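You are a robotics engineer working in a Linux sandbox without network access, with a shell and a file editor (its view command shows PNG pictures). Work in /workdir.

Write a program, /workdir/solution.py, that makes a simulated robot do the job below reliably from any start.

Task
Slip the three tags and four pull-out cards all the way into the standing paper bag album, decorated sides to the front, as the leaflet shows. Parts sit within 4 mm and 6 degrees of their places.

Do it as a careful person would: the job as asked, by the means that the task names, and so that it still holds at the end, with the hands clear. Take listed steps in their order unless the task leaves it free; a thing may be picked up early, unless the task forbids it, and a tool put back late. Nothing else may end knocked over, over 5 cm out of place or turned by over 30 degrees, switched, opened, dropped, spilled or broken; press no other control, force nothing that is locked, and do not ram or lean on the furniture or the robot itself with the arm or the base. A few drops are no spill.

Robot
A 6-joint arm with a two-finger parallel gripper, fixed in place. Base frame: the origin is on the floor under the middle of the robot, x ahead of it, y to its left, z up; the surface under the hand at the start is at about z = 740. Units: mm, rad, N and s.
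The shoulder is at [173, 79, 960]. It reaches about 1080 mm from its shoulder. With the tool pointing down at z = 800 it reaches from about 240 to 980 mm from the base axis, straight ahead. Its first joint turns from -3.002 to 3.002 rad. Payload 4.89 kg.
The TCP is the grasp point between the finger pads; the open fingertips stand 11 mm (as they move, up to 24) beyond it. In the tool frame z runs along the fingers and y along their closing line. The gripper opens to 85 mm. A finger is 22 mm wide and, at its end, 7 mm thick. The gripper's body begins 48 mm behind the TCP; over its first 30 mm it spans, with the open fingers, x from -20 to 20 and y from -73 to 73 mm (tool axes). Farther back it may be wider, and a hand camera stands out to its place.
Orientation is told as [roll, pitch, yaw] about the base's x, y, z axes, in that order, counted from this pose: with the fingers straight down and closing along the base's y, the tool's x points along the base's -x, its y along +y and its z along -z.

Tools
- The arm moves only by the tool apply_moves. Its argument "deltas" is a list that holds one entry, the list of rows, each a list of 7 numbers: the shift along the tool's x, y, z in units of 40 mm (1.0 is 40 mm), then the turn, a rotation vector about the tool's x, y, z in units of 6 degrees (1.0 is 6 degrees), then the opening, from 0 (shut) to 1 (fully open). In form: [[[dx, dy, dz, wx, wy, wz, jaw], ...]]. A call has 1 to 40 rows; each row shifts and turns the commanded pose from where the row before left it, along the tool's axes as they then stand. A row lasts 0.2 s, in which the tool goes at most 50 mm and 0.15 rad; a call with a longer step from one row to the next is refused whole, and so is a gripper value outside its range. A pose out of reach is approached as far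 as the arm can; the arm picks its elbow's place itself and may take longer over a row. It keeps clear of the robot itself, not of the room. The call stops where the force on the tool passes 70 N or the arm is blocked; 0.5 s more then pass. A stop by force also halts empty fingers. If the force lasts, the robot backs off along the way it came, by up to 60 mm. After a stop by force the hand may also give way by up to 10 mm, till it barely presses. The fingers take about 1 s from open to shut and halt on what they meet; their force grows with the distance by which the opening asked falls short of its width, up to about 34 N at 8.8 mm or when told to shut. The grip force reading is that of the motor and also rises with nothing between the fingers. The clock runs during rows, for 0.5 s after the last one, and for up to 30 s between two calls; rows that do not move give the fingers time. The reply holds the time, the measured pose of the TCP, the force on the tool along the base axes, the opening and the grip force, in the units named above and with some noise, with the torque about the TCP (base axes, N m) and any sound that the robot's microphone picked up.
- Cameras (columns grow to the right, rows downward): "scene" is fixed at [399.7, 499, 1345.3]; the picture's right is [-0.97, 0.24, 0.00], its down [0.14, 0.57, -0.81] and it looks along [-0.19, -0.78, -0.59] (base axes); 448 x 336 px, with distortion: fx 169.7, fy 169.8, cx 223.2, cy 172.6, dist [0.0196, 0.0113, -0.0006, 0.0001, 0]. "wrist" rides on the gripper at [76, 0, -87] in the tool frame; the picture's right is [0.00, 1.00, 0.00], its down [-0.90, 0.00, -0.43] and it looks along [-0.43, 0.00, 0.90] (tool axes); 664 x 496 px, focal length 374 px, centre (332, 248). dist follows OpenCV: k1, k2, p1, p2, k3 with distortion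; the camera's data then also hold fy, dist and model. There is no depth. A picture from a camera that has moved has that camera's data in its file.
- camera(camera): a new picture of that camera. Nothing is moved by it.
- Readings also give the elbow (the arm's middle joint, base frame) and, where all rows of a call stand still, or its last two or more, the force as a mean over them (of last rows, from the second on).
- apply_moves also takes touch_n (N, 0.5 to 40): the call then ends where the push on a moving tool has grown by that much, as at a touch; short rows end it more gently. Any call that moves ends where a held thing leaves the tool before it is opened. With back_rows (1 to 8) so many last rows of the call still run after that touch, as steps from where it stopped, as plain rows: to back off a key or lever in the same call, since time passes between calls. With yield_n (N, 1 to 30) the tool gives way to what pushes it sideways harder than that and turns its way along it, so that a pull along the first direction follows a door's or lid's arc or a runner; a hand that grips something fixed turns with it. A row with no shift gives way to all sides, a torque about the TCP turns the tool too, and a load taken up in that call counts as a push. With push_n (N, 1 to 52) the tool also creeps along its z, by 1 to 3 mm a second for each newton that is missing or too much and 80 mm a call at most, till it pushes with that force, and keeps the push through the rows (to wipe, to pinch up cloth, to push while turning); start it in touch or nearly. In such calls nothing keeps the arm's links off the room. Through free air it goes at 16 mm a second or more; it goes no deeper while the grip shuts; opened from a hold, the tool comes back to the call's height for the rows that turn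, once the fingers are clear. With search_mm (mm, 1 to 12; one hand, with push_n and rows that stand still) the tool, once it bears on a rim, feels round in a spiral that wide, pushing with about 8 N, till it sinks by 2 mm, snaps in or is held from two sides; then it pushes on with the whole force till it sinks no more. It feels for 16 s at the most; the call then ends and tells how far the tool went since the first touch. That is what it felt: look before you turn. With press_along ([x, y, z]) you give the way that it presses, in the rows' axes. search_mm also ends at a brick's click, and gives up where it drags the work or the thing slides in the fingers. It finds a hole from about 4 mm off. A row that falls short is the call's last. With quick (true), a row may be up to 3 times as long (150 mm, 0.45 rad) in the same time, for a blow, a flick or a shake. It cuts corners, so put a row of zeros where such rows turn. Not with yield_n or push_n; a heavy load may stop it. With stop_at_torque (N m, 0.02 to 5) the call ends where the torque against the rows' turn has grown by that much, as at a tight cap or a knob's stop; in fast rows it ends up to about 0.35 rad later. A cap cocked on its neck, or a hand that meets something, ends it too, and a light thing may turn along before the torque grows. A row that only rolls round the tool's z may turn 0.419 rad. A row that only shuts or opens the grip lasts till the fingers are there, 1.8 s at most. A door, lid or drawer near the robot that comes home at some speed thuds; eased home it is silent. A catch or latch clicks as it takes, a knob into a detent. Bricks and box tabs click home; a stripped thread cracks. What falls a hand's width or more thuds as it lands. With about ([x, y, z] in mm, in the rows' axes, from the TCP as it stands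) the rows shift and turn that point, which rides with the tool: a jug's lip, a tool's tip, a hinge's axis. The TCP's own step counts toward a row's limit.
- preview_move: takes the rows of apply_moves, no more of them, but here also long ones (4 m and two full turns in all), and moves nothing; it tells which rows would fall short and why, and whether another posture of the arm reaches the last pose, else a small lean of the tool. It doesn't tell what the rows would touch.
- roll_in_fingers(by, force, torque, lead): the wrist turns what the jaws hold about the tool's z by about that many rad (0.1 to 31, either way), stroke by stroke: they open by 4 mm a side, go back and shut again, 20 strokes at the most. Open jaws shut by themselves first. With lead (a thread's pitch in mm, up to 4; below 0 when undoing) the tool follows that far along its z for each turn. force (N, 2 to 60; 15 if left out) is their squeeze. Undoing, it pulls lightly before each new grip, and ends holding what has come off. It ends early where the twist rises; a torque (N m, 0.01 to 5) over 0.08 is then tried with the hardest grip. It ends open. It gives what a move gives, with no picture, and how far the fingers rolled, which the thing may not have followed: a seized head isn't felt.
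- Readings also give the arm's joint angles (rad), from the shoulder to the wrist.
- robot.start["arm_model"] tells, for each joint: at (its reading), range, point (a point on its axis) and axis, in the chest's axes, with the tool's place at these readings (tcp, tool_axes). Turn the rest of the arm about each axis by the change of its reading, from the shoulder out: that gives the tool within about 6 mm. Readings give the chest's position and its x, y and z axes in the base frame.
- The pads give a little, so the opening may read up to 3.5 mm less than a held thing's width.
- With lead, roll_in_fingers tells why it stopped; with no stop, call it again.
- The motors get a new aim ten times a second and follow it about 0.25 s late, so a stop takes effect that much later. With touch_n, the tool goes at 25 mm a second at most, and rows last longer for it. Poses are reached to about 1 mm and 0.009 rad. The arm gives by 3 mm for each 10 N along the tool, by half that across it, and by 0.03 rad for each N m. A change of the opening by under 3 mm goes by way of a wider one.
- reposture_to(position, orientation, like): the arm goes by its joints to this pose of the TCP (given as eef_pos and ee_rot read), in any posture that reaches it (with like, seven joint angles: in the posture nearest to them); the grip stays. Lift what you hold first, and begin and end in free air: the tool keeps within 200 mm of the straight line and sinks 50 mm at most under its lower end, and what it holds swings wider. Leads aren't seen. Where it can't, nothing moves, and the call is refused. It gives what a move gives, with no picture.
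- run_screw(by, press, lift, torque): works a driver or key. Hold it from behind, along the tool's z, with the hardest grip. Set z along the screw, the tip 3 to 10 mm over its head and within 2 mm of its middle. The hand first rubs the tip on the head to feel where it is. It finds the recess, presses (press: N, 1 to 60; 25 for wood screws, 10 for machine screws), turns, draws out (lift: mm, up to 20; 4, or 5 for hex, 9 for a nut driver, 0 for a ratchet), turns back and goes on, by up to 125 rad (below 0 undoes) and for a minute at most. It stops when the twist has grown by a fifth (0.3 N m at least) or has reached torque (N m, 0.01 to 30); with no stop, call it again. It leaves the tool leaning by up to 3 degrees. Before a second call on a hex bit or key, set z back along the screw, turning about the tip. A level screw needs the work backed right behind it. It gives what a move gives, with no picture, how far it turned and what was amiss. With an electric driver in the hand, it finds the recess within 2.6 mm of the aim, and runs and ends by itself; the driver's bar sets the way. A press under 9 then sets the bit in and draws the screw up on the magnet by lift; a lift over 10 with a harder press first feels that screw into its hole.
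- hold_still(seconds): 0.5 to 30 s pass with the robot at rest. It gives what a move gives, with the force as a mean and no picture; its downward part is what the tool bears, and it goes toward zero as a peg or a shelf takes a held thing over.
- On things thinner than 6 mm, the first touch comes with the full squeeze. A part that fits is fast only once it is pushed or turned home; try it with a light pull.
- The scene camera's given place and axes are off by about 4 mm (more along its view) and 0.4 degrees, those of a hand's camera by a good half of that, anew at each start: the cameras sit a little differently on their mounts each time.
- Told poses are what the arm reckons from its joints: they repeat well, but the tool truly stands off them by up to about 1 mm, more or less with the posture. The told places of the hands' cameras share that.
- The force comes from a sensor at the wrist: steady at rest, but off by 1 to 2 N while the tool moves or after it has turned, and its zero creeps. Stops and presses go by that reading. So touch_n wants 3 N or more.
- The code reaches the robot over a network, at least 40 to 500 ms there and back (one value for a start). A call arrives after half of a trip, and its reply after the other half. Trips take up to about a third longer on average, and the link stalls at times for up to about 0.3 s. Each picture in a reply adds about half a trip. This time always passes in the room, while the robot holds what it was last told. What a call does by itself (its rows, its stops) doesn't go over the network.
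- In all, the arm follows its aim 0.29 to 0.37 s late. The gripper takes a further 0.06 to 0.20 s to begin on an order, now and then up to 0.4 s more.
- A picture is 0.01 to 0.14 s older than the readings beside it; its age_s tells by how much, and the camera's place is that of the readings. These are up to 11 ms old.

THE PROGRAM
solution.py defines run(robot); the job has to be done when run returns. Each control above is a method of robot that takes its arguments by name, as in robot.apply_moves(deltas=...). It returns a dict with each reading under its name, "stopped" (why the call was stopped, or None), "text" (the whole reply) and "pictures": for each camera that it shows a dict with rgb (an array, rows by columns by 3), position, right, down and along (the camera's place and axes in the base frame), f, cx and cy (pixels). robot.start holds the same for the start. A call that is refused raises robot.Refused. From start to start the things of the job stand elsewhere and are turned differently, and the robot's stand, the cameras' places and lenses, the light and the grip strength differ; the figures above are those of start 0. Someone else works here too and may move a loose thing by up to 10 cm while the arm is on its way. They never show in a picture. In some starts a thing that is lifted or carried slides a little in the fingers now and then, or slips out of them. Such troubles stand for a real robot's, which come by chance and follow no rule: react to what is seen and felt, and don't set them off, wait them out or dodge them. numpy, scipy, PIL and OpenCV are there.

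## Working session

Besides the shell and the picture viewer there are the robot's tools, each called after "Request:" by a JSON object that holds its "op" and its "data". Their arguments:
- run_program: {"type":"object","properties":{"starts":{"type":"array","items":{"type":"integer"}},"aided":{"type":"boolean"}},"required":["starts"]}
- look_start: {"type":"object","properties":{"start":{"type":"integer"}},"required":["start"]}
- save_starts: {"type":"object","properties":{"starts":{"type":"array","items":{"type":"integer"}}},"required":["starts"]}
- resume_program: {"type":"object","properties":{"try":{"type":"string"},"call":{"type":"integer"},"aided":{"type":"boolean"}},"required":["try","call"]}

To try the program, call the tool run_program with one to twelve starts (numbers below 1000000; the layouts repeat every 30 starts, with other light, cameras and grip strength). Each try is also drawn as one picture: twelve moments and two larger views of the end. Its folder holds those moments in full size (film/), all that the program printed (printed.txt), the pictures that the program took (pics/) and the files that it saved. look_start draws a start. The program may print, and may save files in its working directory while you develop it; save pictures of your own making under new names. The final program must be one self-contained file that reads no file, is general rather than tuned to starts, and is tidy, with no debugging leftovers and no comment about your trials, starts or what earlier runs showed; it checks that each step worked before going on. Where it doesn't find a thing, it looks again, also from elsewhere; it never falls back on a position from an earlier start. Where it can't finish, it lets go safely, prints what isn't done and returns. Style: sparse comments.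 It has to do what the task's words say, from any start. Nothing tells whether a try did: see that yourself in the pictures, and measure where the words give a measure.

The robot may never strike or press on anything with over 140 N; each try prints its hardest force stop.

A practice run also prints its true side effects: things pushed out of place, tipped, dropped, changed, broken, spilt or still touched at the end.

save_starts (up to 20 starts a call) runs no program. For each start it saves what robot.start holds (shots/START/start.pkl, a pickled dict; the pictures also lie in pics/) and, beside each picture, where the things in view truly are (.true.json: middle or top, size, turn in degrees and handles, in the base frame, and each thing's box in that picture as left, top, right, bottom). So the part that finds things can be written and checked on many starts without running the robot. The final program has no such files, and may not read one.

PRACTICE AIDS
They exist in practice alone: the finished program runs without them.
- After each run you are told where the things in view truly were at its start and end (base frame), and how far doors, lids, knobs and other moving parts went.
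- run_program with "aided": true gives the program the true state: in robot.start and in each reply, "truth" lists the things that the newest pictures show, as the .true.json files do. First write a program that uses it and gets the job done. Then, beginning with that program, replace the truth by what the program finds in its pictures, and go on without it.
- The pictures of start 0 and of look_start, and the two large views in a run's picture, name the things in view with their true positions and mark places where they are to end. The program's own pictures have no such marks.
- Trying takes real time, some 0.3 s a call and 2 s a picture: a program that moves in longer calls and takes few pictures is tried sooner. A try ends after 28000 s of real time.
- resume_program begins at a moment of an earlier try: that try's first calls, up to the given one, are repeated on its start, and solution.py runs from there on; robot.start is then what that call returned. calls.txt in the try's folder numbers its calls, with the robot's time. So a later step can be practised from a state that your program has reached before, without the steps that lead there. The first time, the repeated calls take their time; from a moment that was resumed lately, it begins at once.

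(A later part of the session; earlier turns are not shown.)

```bash
cd /workdir && ls && ls runs | tail -30 && wc -l src/*.py && cat src/a_model.py src/b_board.py
```

```text
dev
pics
runs
shots
solution.py
src
src_v15
start0
014_start27
014_start6
014_start8
015_start0
015_start10
015_start13
015_start18
015_start21
015_start6
015_start8
016_start0
016_start1
016_start2
017_start0
017_start1
017_start2
018_start1
018_start2
018_start3
018_start4
019_start10
019_start21
019_start22
019_start5
019_start7
020_start1
020_start2
020_start3
020_start4
020_start7
   95 src/a_model.py
  205 src/b_board.py
  172 src/c_things.py
  140 src/c_tray.py
   89 src/d_arm.py
   77 src/d_pinch.py
  321 src/e_job.py
 1099 total
"""Fills a zigzag paper bag album with three tags and four pull-out cards.

Frames are 4x4 matrices in mm. The board, its stands, the pages and the parts
all have x to the right, y to the back and z up, as seen from the front.
"""
from collections import namedtuple
from itertools import islice

import cv2
import numpy as np
from numpy.linalg import inv
from scipy.ndimage import gaussian_filter1d, maximum_filter1d
from scipy.optimize import least_squares, linear_sum_assignment
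from scipy.spatial.transform import Rotation


def frame(x=0.0, y=0.0, z=0.0, rx=0.0, ry=0.0, rz=0.0):
    """A shift in mm and a rotation vector in degrees."""
    T = np.eye(4)
    T[:3, :3] = Rotation.from_rotvec([rx, ry, rz], degrees=True).as_matrix()
    T[:3, 3] = x, y, z
    return T


def apply(T, points):
    return np.asarray(points, float) @ T[:3, :3].T + T[:3, 3]


def between(A, B):
    """The shift and rotation vector that lead from A to B, in A's axes."""
    T = inv(A) @ B
    return np.r_[T[:3, 3], Rotation.from_matrix(T[:3, :3]).as_rotvec(degrees=True)]


def near(A, B, mm, degrees):
    return np.all(np.linalg.norm(between(A, B).reshape(2, 3), axis=1) < (mm, degrees))


def lattice(*axes):
    return np.stack(np.meshgrid(*axes, indexing="ij"), -1).reshape(-1, len(axes)).astype(float)


# The board: a cutting mat with an inch grid, seven slotted stands and the album.
MAT_HEIGHT = 758.0
MAT_HALF = np.array([345.0, 165.0])
PITCH = 25.4
GRID = (PITCH * np.arange(-12.5, 13), PITCH * np.arange(-6, 7))
ALBUM = frame(y=55)
PAGES = [frame(x=99.53 * (i - 1.5), rz=18 * (-1) ** i) for i in range(4)]
BACK_RIM = (0, 2.6, 116)
THICKNESS = 1.6

# frame: the middle of a slot's floor. The heights above it are those of its mouth, of the wall
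# behind it and of what the fingertips must stay over. berth: the gap kept in passing that wall.
Slot = namedtuple("Slot", "frame mouth wall top berth")
POCKET = Slot(frame(-19, -5.35, 32), mouth=44, wall=78, top=84, berth=2.5)
BAG = Slot(frame(z=4), mouth=106, wall=112, top=112, berth=0.7)


def stands(x, ys):
    return [Slot(frame(x, y), mouth=20, wall=20, top=20, berth=0) for y in ys]


# A tint is the logarithm of a colour, less its mean.
KRAFT, CREAM = (0.37, 0.12, -0.49), (0.1, 0.04, -0.14)

# patch: a bit of the face in the part's own colour. corner: where its right edge ends, seen
# from the hand. grip: where the fingertips go. neck: the middle, width and heights at which
# a fallen part can be pinched by its edges.
Kind = namedtuple("Kind", "outline back patch corner grip neck stands slot")
TAG = Kind(
    outline=[(-16.2, 0), (-21.1, 2.1), (-23.2, 7), (-23.2, 90), (-13, 104),
             (13, 104), (23.2, 90), (23.2, 7), (21.1, 2.1), (16.2, 0)],
    back=KRAFT, patch=(0, 0, 96), corner=(22.9, 0, 5.2), grip=(0, 0, 60), neck=(0, 46.4, (72, 42, 12)),
    stands=stands(265, (-95, -20, 55)), slot=POCKET)
CARD = Kind(
    outline=[(-36.2, 0), (-41.1, 2.1), (-43.2, 7), (-43.2, 104), (11, 104), (11, 119), (14.2, 126.8),
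             (22, 130), (31.2, 130), (39, 126.8), (42.2, 119), (42.2, 104), (43.2, 102), (43.2, 7),
             (41.1, 2.1), (36.2, 0)],
    back=CREAM, patch=(27, 0, 121), corner=(42.8, 0, 5.2), grip=(22, 0, 87), neck=(26.6, 31.2, (107.5,)),
    stands=stands(-275, (-105, -37, 31, 99)), slot=BAG)
TAB_TOP = (33, 0, 130)

# The leaflet's steps.
Part = namedtuple("Part", "name kind page tint")
PARTS = [
    Part("lace tag", TAG, 0, (0.03, 0.0, -0.03)),
    Part("daisy tag", TAG, 1, (0.39, 0.23, -0.62)),
    Part("button tag", TAG, 2, (-0.49, 0.24, 0.25)),
    Part("floral card", CARD, 0, (0.78, -0.22, -0.56)),
    Part("fern card", CARD, 1, (-0.05, 0.4, -0.35)),
    Part("dotted card", CARD, 2, (-0.49, 0.01, 0.48)),
    Part("striped card", CARD, 3, (0.78, 0.21, -0.99)),
]


def sample(image, pixels):
    """Bilinear values at pixels of any shape; zero outside the picture."""
    flat = pixels.reshape(-1, 2).astype(np.float32)
    padded = np.resize(flat, (len(flat) // 1024 + 1, 1024, 2))
    values = cv2.remap(image, padded, None, cv2.INTER_LINEAR)
    values = values.reshape(-1, *image.shape[2:])[:len(flat)]
    return values.reshape(pixels.shape[:-1] + image.shape[2:])


def blur(image, sigma):
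    return cv2.GaussianBlur(image, (0, 0), sigma)


def peaks(rows):
    """Place (in fractional steps) and height of the highest inner value of each row."""
    i = np.arange(len(rows))
    k = 1 + np.argmax(rows[:, 1:-1], axis=1)
    a, b, c = rows[i, k - 1], rows[i, k], rows[i, k + 1]
    return k + np.clip(0.5 * (a - c) / np.minimum(a - 2 * b + c, -1e-9), -1, 1), b


class View:
    """A wrist picture; told is the camera's frame as the arm reckons it."""

    def __init__(self, picture, mount):
        self.rgb = np.asarray(picture["rgb"], np.float32)
        self.log = np.log(blur(self.rgb, 0.7) + 8)
        u, _, vt = np.linalg.svd(np.column_stack([picture[k] for k in ("right", "down", "along")]))
        self.told = frame(*picture["position"])
        self.told[:3, :3] = u @ vt
        self.mount = mount
        self.f = picture["f"]
        self.centre = np.array([picture["cx"], picture["cy"]]) - 0.5
        smooth = blur(self.log, 1.0)
        light = smooth.mean(axis=2)
        tint = smooth - light[..., None]
        pale = (light > np.median(light)) & (np.linalg.norm(tint, axis=2) < 0.35)
        self.cast = np.median(tint[pale], axis=0) if pale.any() else np.zeros(3)
        self.balanced = np.float32(self.rgb / np.exp(self.cast))
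        chroma = np.linalg.norm(tint - self.cast, axis=2)
        self.coloured = np.float32((chroma > 0.28) & (light > 3.3))
        self.plain = np.float32((chroma < 0.16) & (light > 4.1))
        black = np.float32((chroma < 0.2) & (light < 4.1))
        black[:int(picture["cy"])] = 0
        self.fingers = cv2.dilate(cv2.erode(black, np.ones((9, 9))), np.ones((15, 15)))

    @property
    def pose(self):
        return self.told @ self.mount

    def project(self, T, points):
        q = apply(inv(self.pose) @ T, points)
        return q[..., :2] / np.maximum(q[..., 2:], 1.0) * self.f + self.centre

    def on_plane(self, T, pixels):
        """Where the pixels' rays meet the plane z = 0 of a frame."""
        C = inv(T) @ self.pose
        rays = np.c_[(pixels - self.centre) / self.f, np.ones(len(pixels))] @ C[:3, :3].T
        return C[:2, 3] - rays[:, :2] * C[2, 3] / rays[:, 2:]

    def inside(self, pixels):
        return np.all((pixels > 2) & (pixels < np.array(self.rgb.shape[1::-1]) - 3), axis=-1)

    def hidden(self, pixels):
        return sample(self.fingers, pixels) > 0


def grid_marks(view, board, reach, lines=GRID):
    """Finds the grid line along each cell side, up to reach mm from where it is expected.

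    Rows hold the pixel, the axis across the line, the line's place and pixels per mm.
    """
    step, flank = 0.25, 14
    across = step * np.arange(-int(reach / step) - flank, int(reach / step) + flank + 1)
    light = view.log.mean(axis=2)
    marks = []
    for axis in (0, 1):
        normal, tangent = np.eye(3)[axis], np.eye(3)[1 - axis]
        sides = lattice(lines[axis], lines[1 - axis][:-1] + PITCH / 2) @ [normal, tangent]
        sides = sides[view.inside(view.project(board, sides))]
        patch = across[:, None, None] * normal + np.linspace(-9, 9, 16)[:, None] * tangent
        pixels = view.project(board, sides[:, None, None] + patch)
        if not len(sides):
            continue
        clear = sample(view.plain, pixels).mean(axis=(1, 2)) > 0.97
        sides, pixels = sides[clear], pixels[clear]
        if not len(sides):
            continue
        profile = sample(light, pixels).mean(axis=2)
        ridge = -16 * gaussian_filter1d(profile - profile.mean(axis=1, keepdims=True), 4, order=2)
        place, height = peaks(ridge[:, flank:-flank])
        i, k = np.arange(len(sides)), np.round(place).astype(int) + flank
        rise = np.sort([profile[i, k] - profile[i, k + s] for s in (-12, 12)], axis=0)
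        good = (height > 0.005) & (rise[0] > 0.2 * rise[1]) & (rise[0] > 0.005) & (rise[1] < 0.35)
        a, b = pixels[:, -1, 8] - pixels[:, 0, 8], pixels[:, 0, -1] - pixels[:, 0, 0]
        scale = np.abs(a[:, 0] * b[:, 1] - a[:, 1] * b[:, 0]) / np.linalg.norm(b, axis=1)
        found = view.project(board, sides + (across[flank] + step * place)[:, None] * normal)
        rows = np.c_[found, np.full(len(sides), axis), sides[:, axis], scale / np.ptp(across)]
        marks.append(rows[good & (rows[:, 4] > 0.45)])
    return np.concatenate(marks) if marks else np.zeros((0, 5))


def grid_errors(view, board, marks):
    """How far the marks lie from their lines, in units of their uncertainty."""
    places = view.on_plane(board, marks[:, :2])[np.arange(len(marks)), marks[:, 2].astype(int)]
    return (places - marks[:, 3]) / np.hypot(0.2, 0.2 / marks[:, 4])


def track_board(view, board, spread=(3, 3, 0.5, 0.03, 0.03, 0.3), reaches=(4, 2)):
    """Refines the board's frame from its grid; None if the grid is not where it should be."""
    spread, change = np.array(spread), np.zeros(6)
    for reach in reaches:
        marks = grid_marks(view, board @ frame(*change * spread), reach)
        if len(marks) < 16:
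            return None
        fit = least_squares(
            lambda c: np.r_[grid_errors(view, board @ frame(*c * spread), marks), c],
            change, loss="soft_l1")
        change = fit.x
    close = np.abs(fit.fun[:-6]) < 2
    if close.mean() < 0.65 or min(np.sum(close & (marks[:, 2] == axis)) for axis in (0, 1)) < 6:
        return None
    return board @ frame(*change * spread)


def calibrate(views, board):
    """Fits the camera's place on its mount together with the board's frame."""
    spread = np.array([4, 4, 6, 0.4, 0.4, 0.4, 10, 10, 10, 0.3, 0.3, 2])
    change = np.zeros(12)

    def settle(c):
        for view in views:
            view.mount = frame(*(c * spread)[:6])
        return board @ frame(*(c * spread)[6:])

    def errors(c):
        T = settle(c)
        return np.concatenate([grid_errors(v, T, m) for v, m in zip(views, marks)] + [c])

    for count, reach in [(n + 1, 10) for n in range(len(views))] + [(len(views), 4), (len(views), 2)]:
        T = settle(change)
        marks = [grid_marks(view, T, reach) for view in views[:count]]
        change = least_squares(errors, change, loss="soft_l1").x
    close = np.abs(errors(change)[:-12]) < 2
    if len(close) < 150 or close.mean() < 0.65:
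        return None
    return settle(change), views[0].mount


def grid_frame(view):
    """A frame on a crossing of the mat's grid, found from the grid's spectrum."""
    step, size = 1.5, 2048
    level = frame(z=MAT_HEIGHT)
    eye = view.pose[:3, 3]
    middle = view.on_plane(level, view.centre[None] - [0, 60])[0]
    span = step * np.arange(-300, 300)
    ground = (lattice(span, span, [0]) + [*middle, 0]).reshape(600, 600, 3)
    pixels = view.project(level, ground)
    plain = cv2.erode(view.plain, np.ones((7, 7)), borderValue=0)
    light = sample(view.log.mean(axis=2), pixels)
    ridge = np.clip(light - blur(light, 2), -0.03, 0.03) * sample(plain, pixels)
    spectrum = np.abs(np.fft.fftshift(np.fft.fft2(ridge, (size, size)))).astype(np.float32).T
    angle, pitch = lattice(np.radians(np.arange(-45, 45, 0.1)), PITCH * np.arange(0.9, 1.1, 0.002)).T
    power = [sum(sample(spectrum, size / 2 + (n * size * step / pitch)[:, None]
                        * np.c_[np.cos(angle + a), np.sin(angle + a)]) for n in (1, 2, 3, 4))
             for a in (0, np.pi / 2)]
    best = np.argmax(power[0] * power[1])
    turned = frame(*middle, MAT_HEIGHT, rz=np.degrees(angle[best]))
    phase = apply(inv(turned), ground)[..., :2] / pitch[best] % 1
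    folded = [np.histogram(phase[..., a], 50, (0, 1), weights=ridge)[0] for a in (0, 1)]
    offset = (np.argmax(gaussian_filter1d(folded, 2, mode="wrap"), axis=1) + 0.5) / 50 * pitch[best]
    crossing = eye + (apply(turned, [*offset, 0]) - eye) * PITCH / pitch[best]
    return frame(*crossing, rz=np.degrees(angle[best]))


def search_board(view):
    """The board's likeliest frame in one picture and the share of its furniture seen there."""
    crossing = grid_frame(view)
    lines = PITCH * np.arange(-18, 19)
    marks = grid_marks(view, crossing, 8, (lines, lines))
    places = view.on_plane(crossing, marks[:, :2])
    places = places[np.abs(places[np.arange(len(marks)), marks[:, 2].astype(int)] - marks[:, 3]) < 1.5]
    company = np.sum(np.linalg.norm(places[:, None] - places, axis=2) < 1.2 * PITCH, axis=1)
    places = places[company >= 6]
    if len(places) < 10:
        return None, 0.0
    places = apply(crossing, np.c_[places, np.zeros(len(places))])
    vote = view.coloured - view.plain
    furniture = [apply(ALBUM @ page, lattice(np.linspace(-45, 45, 7), [0], [8, 40, 75, 108]))
                 for page in PAGES]
    furniture += [apply(stand.frame, lattice(kind.corner[0] * np.linspace(-1, 1, 7), [-4, 4], [14]))
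                  for kind in (TAG, CARD) for stand in kind.stands]
    furniture = np.concatenate(furniture)
    shifts = PITCH * lattice(np.arange(-24.5, 25), np.arange(-18, 19), [0])
    best = (-np.inf, None)
    for quarter in range(4):
        T = crossing @ frame(rz=90 * quarter)
        score = sample(vote, view.project(T, shifts[:, None] + furniture)).sum(axis=1)
        beyond = np.abs(apply(inv(T), places)[:, :2] - shifts[:, None, :2]) > MAT_HALF
        score -= 4 * beyond.any(axis=2).sum(axis=1)
        if score.max() > best[0]:
            best = (score.max(), T @ frame(*shifts[np.argmax(score)]))
    return best[1], best[0] / len(furniture)
```

```bash
cd /workdir && cat src/c_things.py src/c_tray.py
```

```text
STEP = 0.25


def pieces(corners, length):
    """Cuts a line through the corners into short straight pieces."""
    ends = [np.linspace(a, b, 2 + int(np.linalg.norm(b - a) / length))
            for a, b in zip(corners[:-1], corners[1:])]
    return np.concatenate([np.stack([e[:-1], e[1:]], axis=1) for e in ends])


def shown_edges(view, T, edges):
    """The edges that the fingers leave in sight, and their normals in the picture."""
    ends = view.project(T, edges)
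    shown = view.inside(ends).all(axis=1) & ~view.hidden(ends).any(axis=1)
    along = (ends[:, 1] - ends[:, 0])[shown]
    return edges[shown], along[:, ::-1] * [-1, 1] / np.linalg.norm(along, axis=1, keepdims=True)


def colours_across(view, T, edges, normal, half):
    """The colours across each edge, from half steps left of it to as many on its right."""
    ends = view.project(T, edges)
    line = ends[:, :1] + np.linspace(0.1, 0.9, 12)[:, None] * np.diff(ends, axis=1)
    across = STEP * np.arange(-half, half + 1)[:, None] * normal[:, None]
    return sample(view.balanced, line[:, None] + across[:, :, None]).mean(axis=2)


def fit_edges(view, T, edges, reach, rate):
    """Moves a frame by up to reach till its edges lie on the picture's.

    rate turns the colours across the edges into votes of 0 to 1.
    Returns the frame and the share of the edges that are seen there.
    """
    reach, count = np.array(reach, float), len(edges)
    edges, normal = shown_edges(view, T, edges)
    if len(edges) < max(5, count / 3):
        return T, 0.0
    moves = np.diag(reach)[reach > 0]
    middle = edges.mean(axis=1)
    effect = np.array([np.sum(normal * (view.project(T @ frame(*m), middle)
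                                        - view.project(T @ frame(*-m), middle)), axis=1) / 2
                       for m in moves])
    half = int((np.abs(effect).sum(axis=0).max() + 8) / STEP)
    strength = rate(colours_across(view, T, edges, normal, half))

    def votes(changes):
        index = np.clip(np.rint(changes @ effect / STEP).astype(int) + half, 0, 2 * half)
        return strength[np.arange(len(edges)), index]

    counts = 2 * np.ceil(np.abs(effect).max(axis=1) / 0.8).astype(int) + 1
    tries = lattice(*[np.linspace(-1, 1, n) for n in counts])
    best = tries[np.argmax(votes(tries).mean(axis=1))]
    tries = best + lattice(*[np.linspace(-2, 2, 13) / (n - 1) for n in counts])
    best = tries[np.argmax(votes(tries).mean(axis=1))]
    return T @ frame(*best @ moves), np.mean(votes(best) > 0.4)


def fit_album(view, album):
    """The album's frame from the tan tops of its back walls, seen from above."""
    def rate(colours):
        tan = colours[..., 0] - colours[..., 2]
        ridge = -gaussian_filter1d(tan - tan.mean(axis=1, keepdims=True), 1.1 / STEP, order=2) / STEP ** 2
        return np.maximum(ridge, 0) / (ridge.max(axis=1, keepdims=True) + 1)

    edges = [pieces(apply(page, np.add(BACK_RIM, [(-42, 0, 0), (42, 0, 0)])), 9) for page in PAGES]
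    return fit_edges(view, album, np.concatenate(edges), (3, 1.3, 0, 0, 0, 0.5), rate)


def tints(colours):
    log = np.log(colours + 8)
    return log - log.mean(axis=-1, keepdims=True)


def tint_gap(colours, tint):
    """An angle that grows with the difference in hue, less so with that in saturation."""
    found = tints(colours)
    sizes = (np.sum(found ** 2, axis=-1) + 0.09) * (np.dot(tint, tint) + 0.09)
    return np.arccos(np.minimum((found @ tint + 0.09) / np.sqrt(sizes), 1))


def patch_colour(view, T, kind):
    patch = lattice(np.linspace(-7, 7, 8), [0], np.linspace(-3, 3, 4)) + kind.patch
    return np.median(sample(view.balanced, view.project(T, patch)), axis=0)


def silhouette(view, T, kind):
    """A part's outline, clockwise in the picture, each piece on the face that bounds it there."""
    edges = pieces(np.insert(kind.outline + kind.outline[:1], 1, 0, axis=1), 7)
    sight = (inv(T) @ view.pose)[:3, 3] - edges[:, 0]
    outward = np.cross(edges[:, 1] - edges[:, 0], [0, 1, 0])
    far = np.sign(np.sum(sight * outward, axis=1)) * -np.sign(sight[:, 1])
    edges[..., 1] = far[:, None] * THICKNESS / 2
    return edges if sight[0, 1] < 0 else edges[:, ::-1]


def outline_votes(colours, *inside):
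    """Votes for steps that have one of these tints on their right and something else on their left."""
    slope = np.linalg.norm(gaussian_filter1d(colours, 0.8 / STEP, axis=1, order=1), axis=2) / STEP
    inner, outer = (np.roll(colours, int(shift / STEP), axis=1) for shift in (-2.5, 2.5))
    alike = np.clip(2.2 - np.min([tint_gap(inner, tint) for tint in inside], axis=0) / 0.25, 0, 1)
    tinted = np.linalg.norm(tints(inner) - tints(outer), axis=2)
    slope *= alike * (0.5 + np.minimum(tinted / 0.3, 1))
    contrast = np.minimum(np.linalg.norm(np.log((inner + 8) / (outer + 8)), axis=2) / 0.2, 1)
    return contrast * slope / (maximum_filter1d(slope, int(6 / STEP), axis=1) + 2)


def fit_part(view, holder, depth, part, reach):
    """The frame of a part that stands in a slot so deep; None if it is not there."""
    edges = silhouette(view, holder, part.kind)
    T, seen = fit_edges(view, holder, edges[edges[..., 2].min(axis=1) > depth + 2], reach,
                        lambda colours: outline_votes(colours, part.tint))
    colour = patch_colour(view, T, part.kind)
    return T if seen > 0.55 and tint_gap(colour, part.tint) < min(0.45, tint_gap(colour, KRAFT)) else None


def fan(start, end, rows, columns):
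    """The pixels of lines that set out beside start and meet at end."""
    length = np.linalg.norm(end - start)
    along = (end - start) / length
    aside = np.outer(1 - rows / length, columns)
    return start + rows[:, None, None] * along + aside[..., None] * along[::-1] * [1, -1]


def find_corner(view, T, kind):
    """The pixel where the right edge of a held part ends, against the mat."""
    corner = np.array(kind.corner)
    tip, root = view.project(T, [corner, [corner[0], 0, kind.grip[2] + 15]])
    rows = np.arange(-60, 40, STEP)
    pixels = fan(tip, root, rows, np.arange(-8, 8.1, STEP))
    image = cv2.GaussianBlur(view.balanced, (5, 3), 0.8, sigmaY=0.5)
    ground = (sample(image, pixels - [4, 0]) + sample(image, pixels + [4, 0])) / 2
    ridge = (sample(image, pixels) - ground) / (ground.mean(axis=1, keepdims=True) + 8)
    ridge -= 0.6 * ridge.mean(axis=2, keepdims=True)
    size = np.linalg.norm(gaussian_filter1d(ridge, 1 / STEP, axis=0), axis=2)
    column = 4 + np.argmax(size[rows > 5, 4:-4].mean(axis=0))
    contrast = np.median(size[rows > 5, column])
    row = np.argmin(np.cumsum(np.minimum(size[:, column] / max(0.4 * contrast, 0.045), 2) - 1))
    if contrast < 0.05 or not 16 < row < len(rows) - 80:
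        return None
    end = ridge[row + 8:row + 56, column - 4:column + 5].mean(axis=0)
    best = np.argmax(np.linalg.norm(end, axis=1))
    column += best - 4
    rise = gaussian_filter1d(ridge[:, column] @ end[best], 1.2 / STEP, order=1)
    return pixels[row - 16 + np.argmax(rise[row - 16:row + 17]), column]


def tab_slide(view, T, tint):
    """How far a card has slid, by where the top of its tab vanishes between the pads."""
    slides = np.arange(0, 42, 0.1)
    pixels = view.project(T, TAB_TOP - lattice([0], [0], slides))
    colours = sample(view.balanced, pixels[:, None] + lattice(np.arange(-3, 4), [0]))
    chroma = np.sum(tints(colours) @ tint * (tint_gap(colours, tint) < 0.7), axis=1)
    return slides[np.argmin(np.cumsum(np.clip(chroma / np.percentile(chroma, 90) - 0.45, -0.2, 0.5)))]


def fit_held(view, T, part):
    """The frame of a part that was gripped at T and may since have slid; a card also swings."""
    kind = part.kind
    corner = find_corner(view, T, kind)
    spread = np.array([0.2, 0.6, 12, 0.4, 0, 0])
    if kind is CARD:
        T, spread = T @ frame(z=-tab_slide(view, T, part.tint)), np.array([0.2, 0.6, 0, 0.4, 5, 0])
    if corner is None:
        return T
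    pivot = frame(*kind.grip) @ frame(z=20)

    def moved(c):
        return T @ pivot @ frame(*c * spread) @ inv(pivot)

    return moved(least_squares(lambda c: np.r_[c, (view.project(moved(c), kind.corner) - corner) / (0.2, 0.5)],
                               np.zeros(6)).x)


def fit_outline(views, T, kind, inside, spread, pivot):
    """Fits a free part's frame to its outline in some pictures; also gives the share seen."""
    def moved(c):
        return T @ frame(*pivot) @ frame(*c * spread) @ inv(frame(*pivot))

    def errors(c):
        return np.concatenate([np.sum(normal * (view.project(moved(c), points) - found), axis=1) / 0.4
                               for view, points, normal, found in marks] + [c])

    change = np.zeros(6)
    for reach in (8, 5, 3, 2):
        marks, whole, at, half = [], 1, moved(change), int((reach + 4) / STEP)
        for view in views:
            sight = (inv(at) @ view.pose)[:3, 3] - pivot
            edges, normal = shown_edges(view, at, silhouette(view, at, kind))
            if len(edges) and abs(sight[1]) > 0.25 * np.linalg.norm(sight):
                votes = outline_votes(colours_across(view, at, edges, normal, half), *inside)
                place, height = peaks(votes * (1 - (STEP * np.arange(-half, half + 1) / (reach + 2)) ** 2))
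                points, good = edges.mean(axis=1), height > 0.35
                found = view.project(at, points) + STEP * (place - half)[:, None] * normal
                marks.append((view, points[good], normal[good], found[good]))
                whole += np.linalg.norm(points - pivot, axis=1).sum()
        change = least_squares(errors, change, loss="cauchy", f_scale=reach / 2).x
    levers = [np.linalg.norm(point - pivot) for _, points, _, _ in marks for point in points]
    return moved(change), np.dot(np.abs(errors(change)[:-6]) < 2.5, levers) / whole


def box(T, x, y, z):
    """The map from the cube of corners ±1 to a box with these ranges in a frame."""
    low, high = np.transpose([x, y, z])
    return T @ frame(*(low + high) / 2) @ np.diag([*(high - low) / 2, 1])


def cover(view, board, boxes):
    """Where in a picture some boxes on the board are."""
    mask = np.zeros(view.rgb.shape[:2], np.float32)
    for B in boxes:
        corners = view.project(board @ B, lattice(*[(-1, 1)] * 3))
        cv2.fillConvexPoly(mask, cv2.convexHull(np.rint(corners).astype(np.int32)), 1)
    return mask


def stray_votes(view, board, furniture):
    """1 where a picture shows something stray, -1 on bare ground, 0 on known things."""
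    known = cv2.dilate(cover(view, board, furniture), np.ones((7, 7))) + view.fingers > 0
    mat = cv2.erode(cover(view, board, [BOARD_BOX]), np.ones((15, 15))) > 0
    light = view.log.mean(axis=2)
    pale = mat & (light > np.percentile(light[mat], 70) + 0.2)
    return blur(np.float32(np.where(pale | (view.coloured > 0), 1, np.where(mat, -1, -0.1)) * ~known), 1.0)


def stray_frames(views, board, furniture, kind):
    """Frames in which a part of this kind covers the most that is stray in the pictures."""
    votes = [stray_votes(view, board, furniture) for view in views]
    outline = np.float32(kind.outline)
    face = np.array([(x, 0, z) for x, z in lattice(np.arange(-42, 43, 6), np.arange(1, 130, 6))
                     if cv2.pointPolygonTest(outline, (x, z), False) > 0])
    middle = face.mean(axis=0)

    def frames(guesses):
        """A guess holds the middle's x and y, the lowest point's z, the slope and the turn."""
        turn = Rotation.from_rotvec(guesses[:, 3:] * (1, 1, 0)) * Rotation.from_rotvec(guesses[:, 3:] * (0, 0, 1))
        T = np.tile(np.eye(4), (len(guesses), 1, 1))
        T[:, :3, :3] = turn.as_matrix() @ frame(rx=-90)[:3, :3]
        T[:, :3, 3] = guesses[:, :3] - T[:, :3, :3] @ middle
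        T[:, 2, 3] = guesses[:, 2] - (T[:, 2, :3] @ face.T).min(axis=1)
        return board @ T

    def score(guesses):
        T = frames(guesses)
        points = face @ T[:, :3, :3].transpose(0, 2, 1) + T[:, None, :3, 3]
        total = 0
        for view, vote in zip(views, votes):
            sight = points.mean(axis=1) - view.pose[:3, 3]
            size = np.abs(np.sum(sight * T[:, :3, 1], axis=1)) / np.linalg.norm(sight, axis=1) ** 3
            total += size * (sample(vote, view.project(np.eye(4), points)).mean(axis=1) - 0.05)
        return total

    spots = lattice(np.arange(-370, 400, 8), np.arange(-250, 200, 8), (0, 20, 40))
    weight = np.mean([sample(vote, view.project(board, spots)) for view, vote in zip(views, votes)], axis=0)
    weight = np.maximum(weight, 1e-3) ** 3
    rng = np.random.default_rng(0)
    guesses = np.c_[rng.choice(spots, 3000, p=weight / weight.sum()) * (1, 1, 0),
                    rng.normal(0, 0.6, (3000, 2)), rng.uniform(-np.pi, np.pi, 3000)]
    for keep, size in zip(np.geomspace(80, 16, 30).astype(int), np.geomspace(1, 0.05, 30)):
        guesses = guesses[np.argsort(-score(guesses))[:keep]]
        steps = rng.normal(0, size, (keep, 24, 6)) * (9, 9, 3, 0.25, 0.25, 0.3) * np.linspace(0, 1, 24)[:, None]
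        tries = guesses[:, None] + steps
        tries[..., 2] = tries[..., 2].clip(-18, 22)
        guesses = tries[np.arange(keep), score(tries.reshape(-1, 6)).reshape(keep, -1).argmax(axis=1)]
    return frames(guesses)


def find_stray(views, board, furniture, part):
    """The frame of a part that has fallen; None if the pictures do not show it."""
    middle = frame(z=52)
    starts = []
    for T in stray_frames(views, board, furniture, part.kind):
        for flip in (frame(), frame(rx=180), frame(ry=180), frame(rz=180)):
            start = T @ middle @ flip @ inv(middle)
            if not any(near(start, other, 5, 5) for other in starts):
                starts.append(start)
    best = (0.58, None)
    eye = np.mean([view.pose[:3, 3] for view in views], axis=0)
    for start in starts:
        side = np.sign(apply(inv(start), eye)[1])
        tint, other = (part.kind.back, part.tint)[::int(side)]
        facing = [view for view in views if side * (inv(start) @ view.pose)[1, 3] > 0]
        T, seen = fit_outline(facing, start, part.kind, (tint, part.tint), np.full(6, 5.0), middle[:3, 3])
        colours = np.array([patch_colour(view, T @ frame(z=-z), part.kind) for view in facing for z in (45, 65, 85)])
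        gaps = tint_gap(colours, tint), tint_gap(colours, other)
        seen += 0.2 * np.tanh(np.sum(np.sign(gaps[1] - gaps[0]) * (np.minimum(*gaps) < 0.3)) / 4) - 0.2
        if DEBUG: print('   ', round(seen, 2), between(board, T @ middle))
        if seen > best[0]:
            best = (seen, T)
    return best[1]
DEBUG = False


BOARD_BOX = box(frame(), *np.outer(MAT_HALF, (-1, 1)), (-18, 0))


def furniture_boxes(album, standing):
    """Boxes round all that is on or by the board; standing lists the parts' kinds and frames."""
    boxes = [box(frame(0, 185, -18, rx=55), (-230, 230), (0, 340), (-60, 0)),
             box(frame(), (-650, -390), (-180, 180), (-18, -8))]
    for page in PAGES:
        boxes += [box(album @ page, (-53, 53), (-3.5, 3.5), (0, 116)),
                  box(album @ page, (-25, 25), (-14.5, 14.5), (0, 16))]
    boxes += [box(album @ page, (-48, 10), (-8.5, 0), (28, 76)) for page in PAGES[:3]]
    for kind in (TAG, CARD):
        half = kind.corner[0] + 7
        boxes += [box(stand.frame, (-half, half), (-9, 9), (0, 20)) for stand in kind.stands]
    for kind, T in standing:
        boxes.append(box(T, (-kind.corner[0] - 1, kind.corner[0] + 1), (-2.5, 2.5), (0, 104)))
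        if kind is CARD:
            boxes.append(box(T, (10, 43), (-2.5, 2.5), (104, 130)))
    return boxes
```

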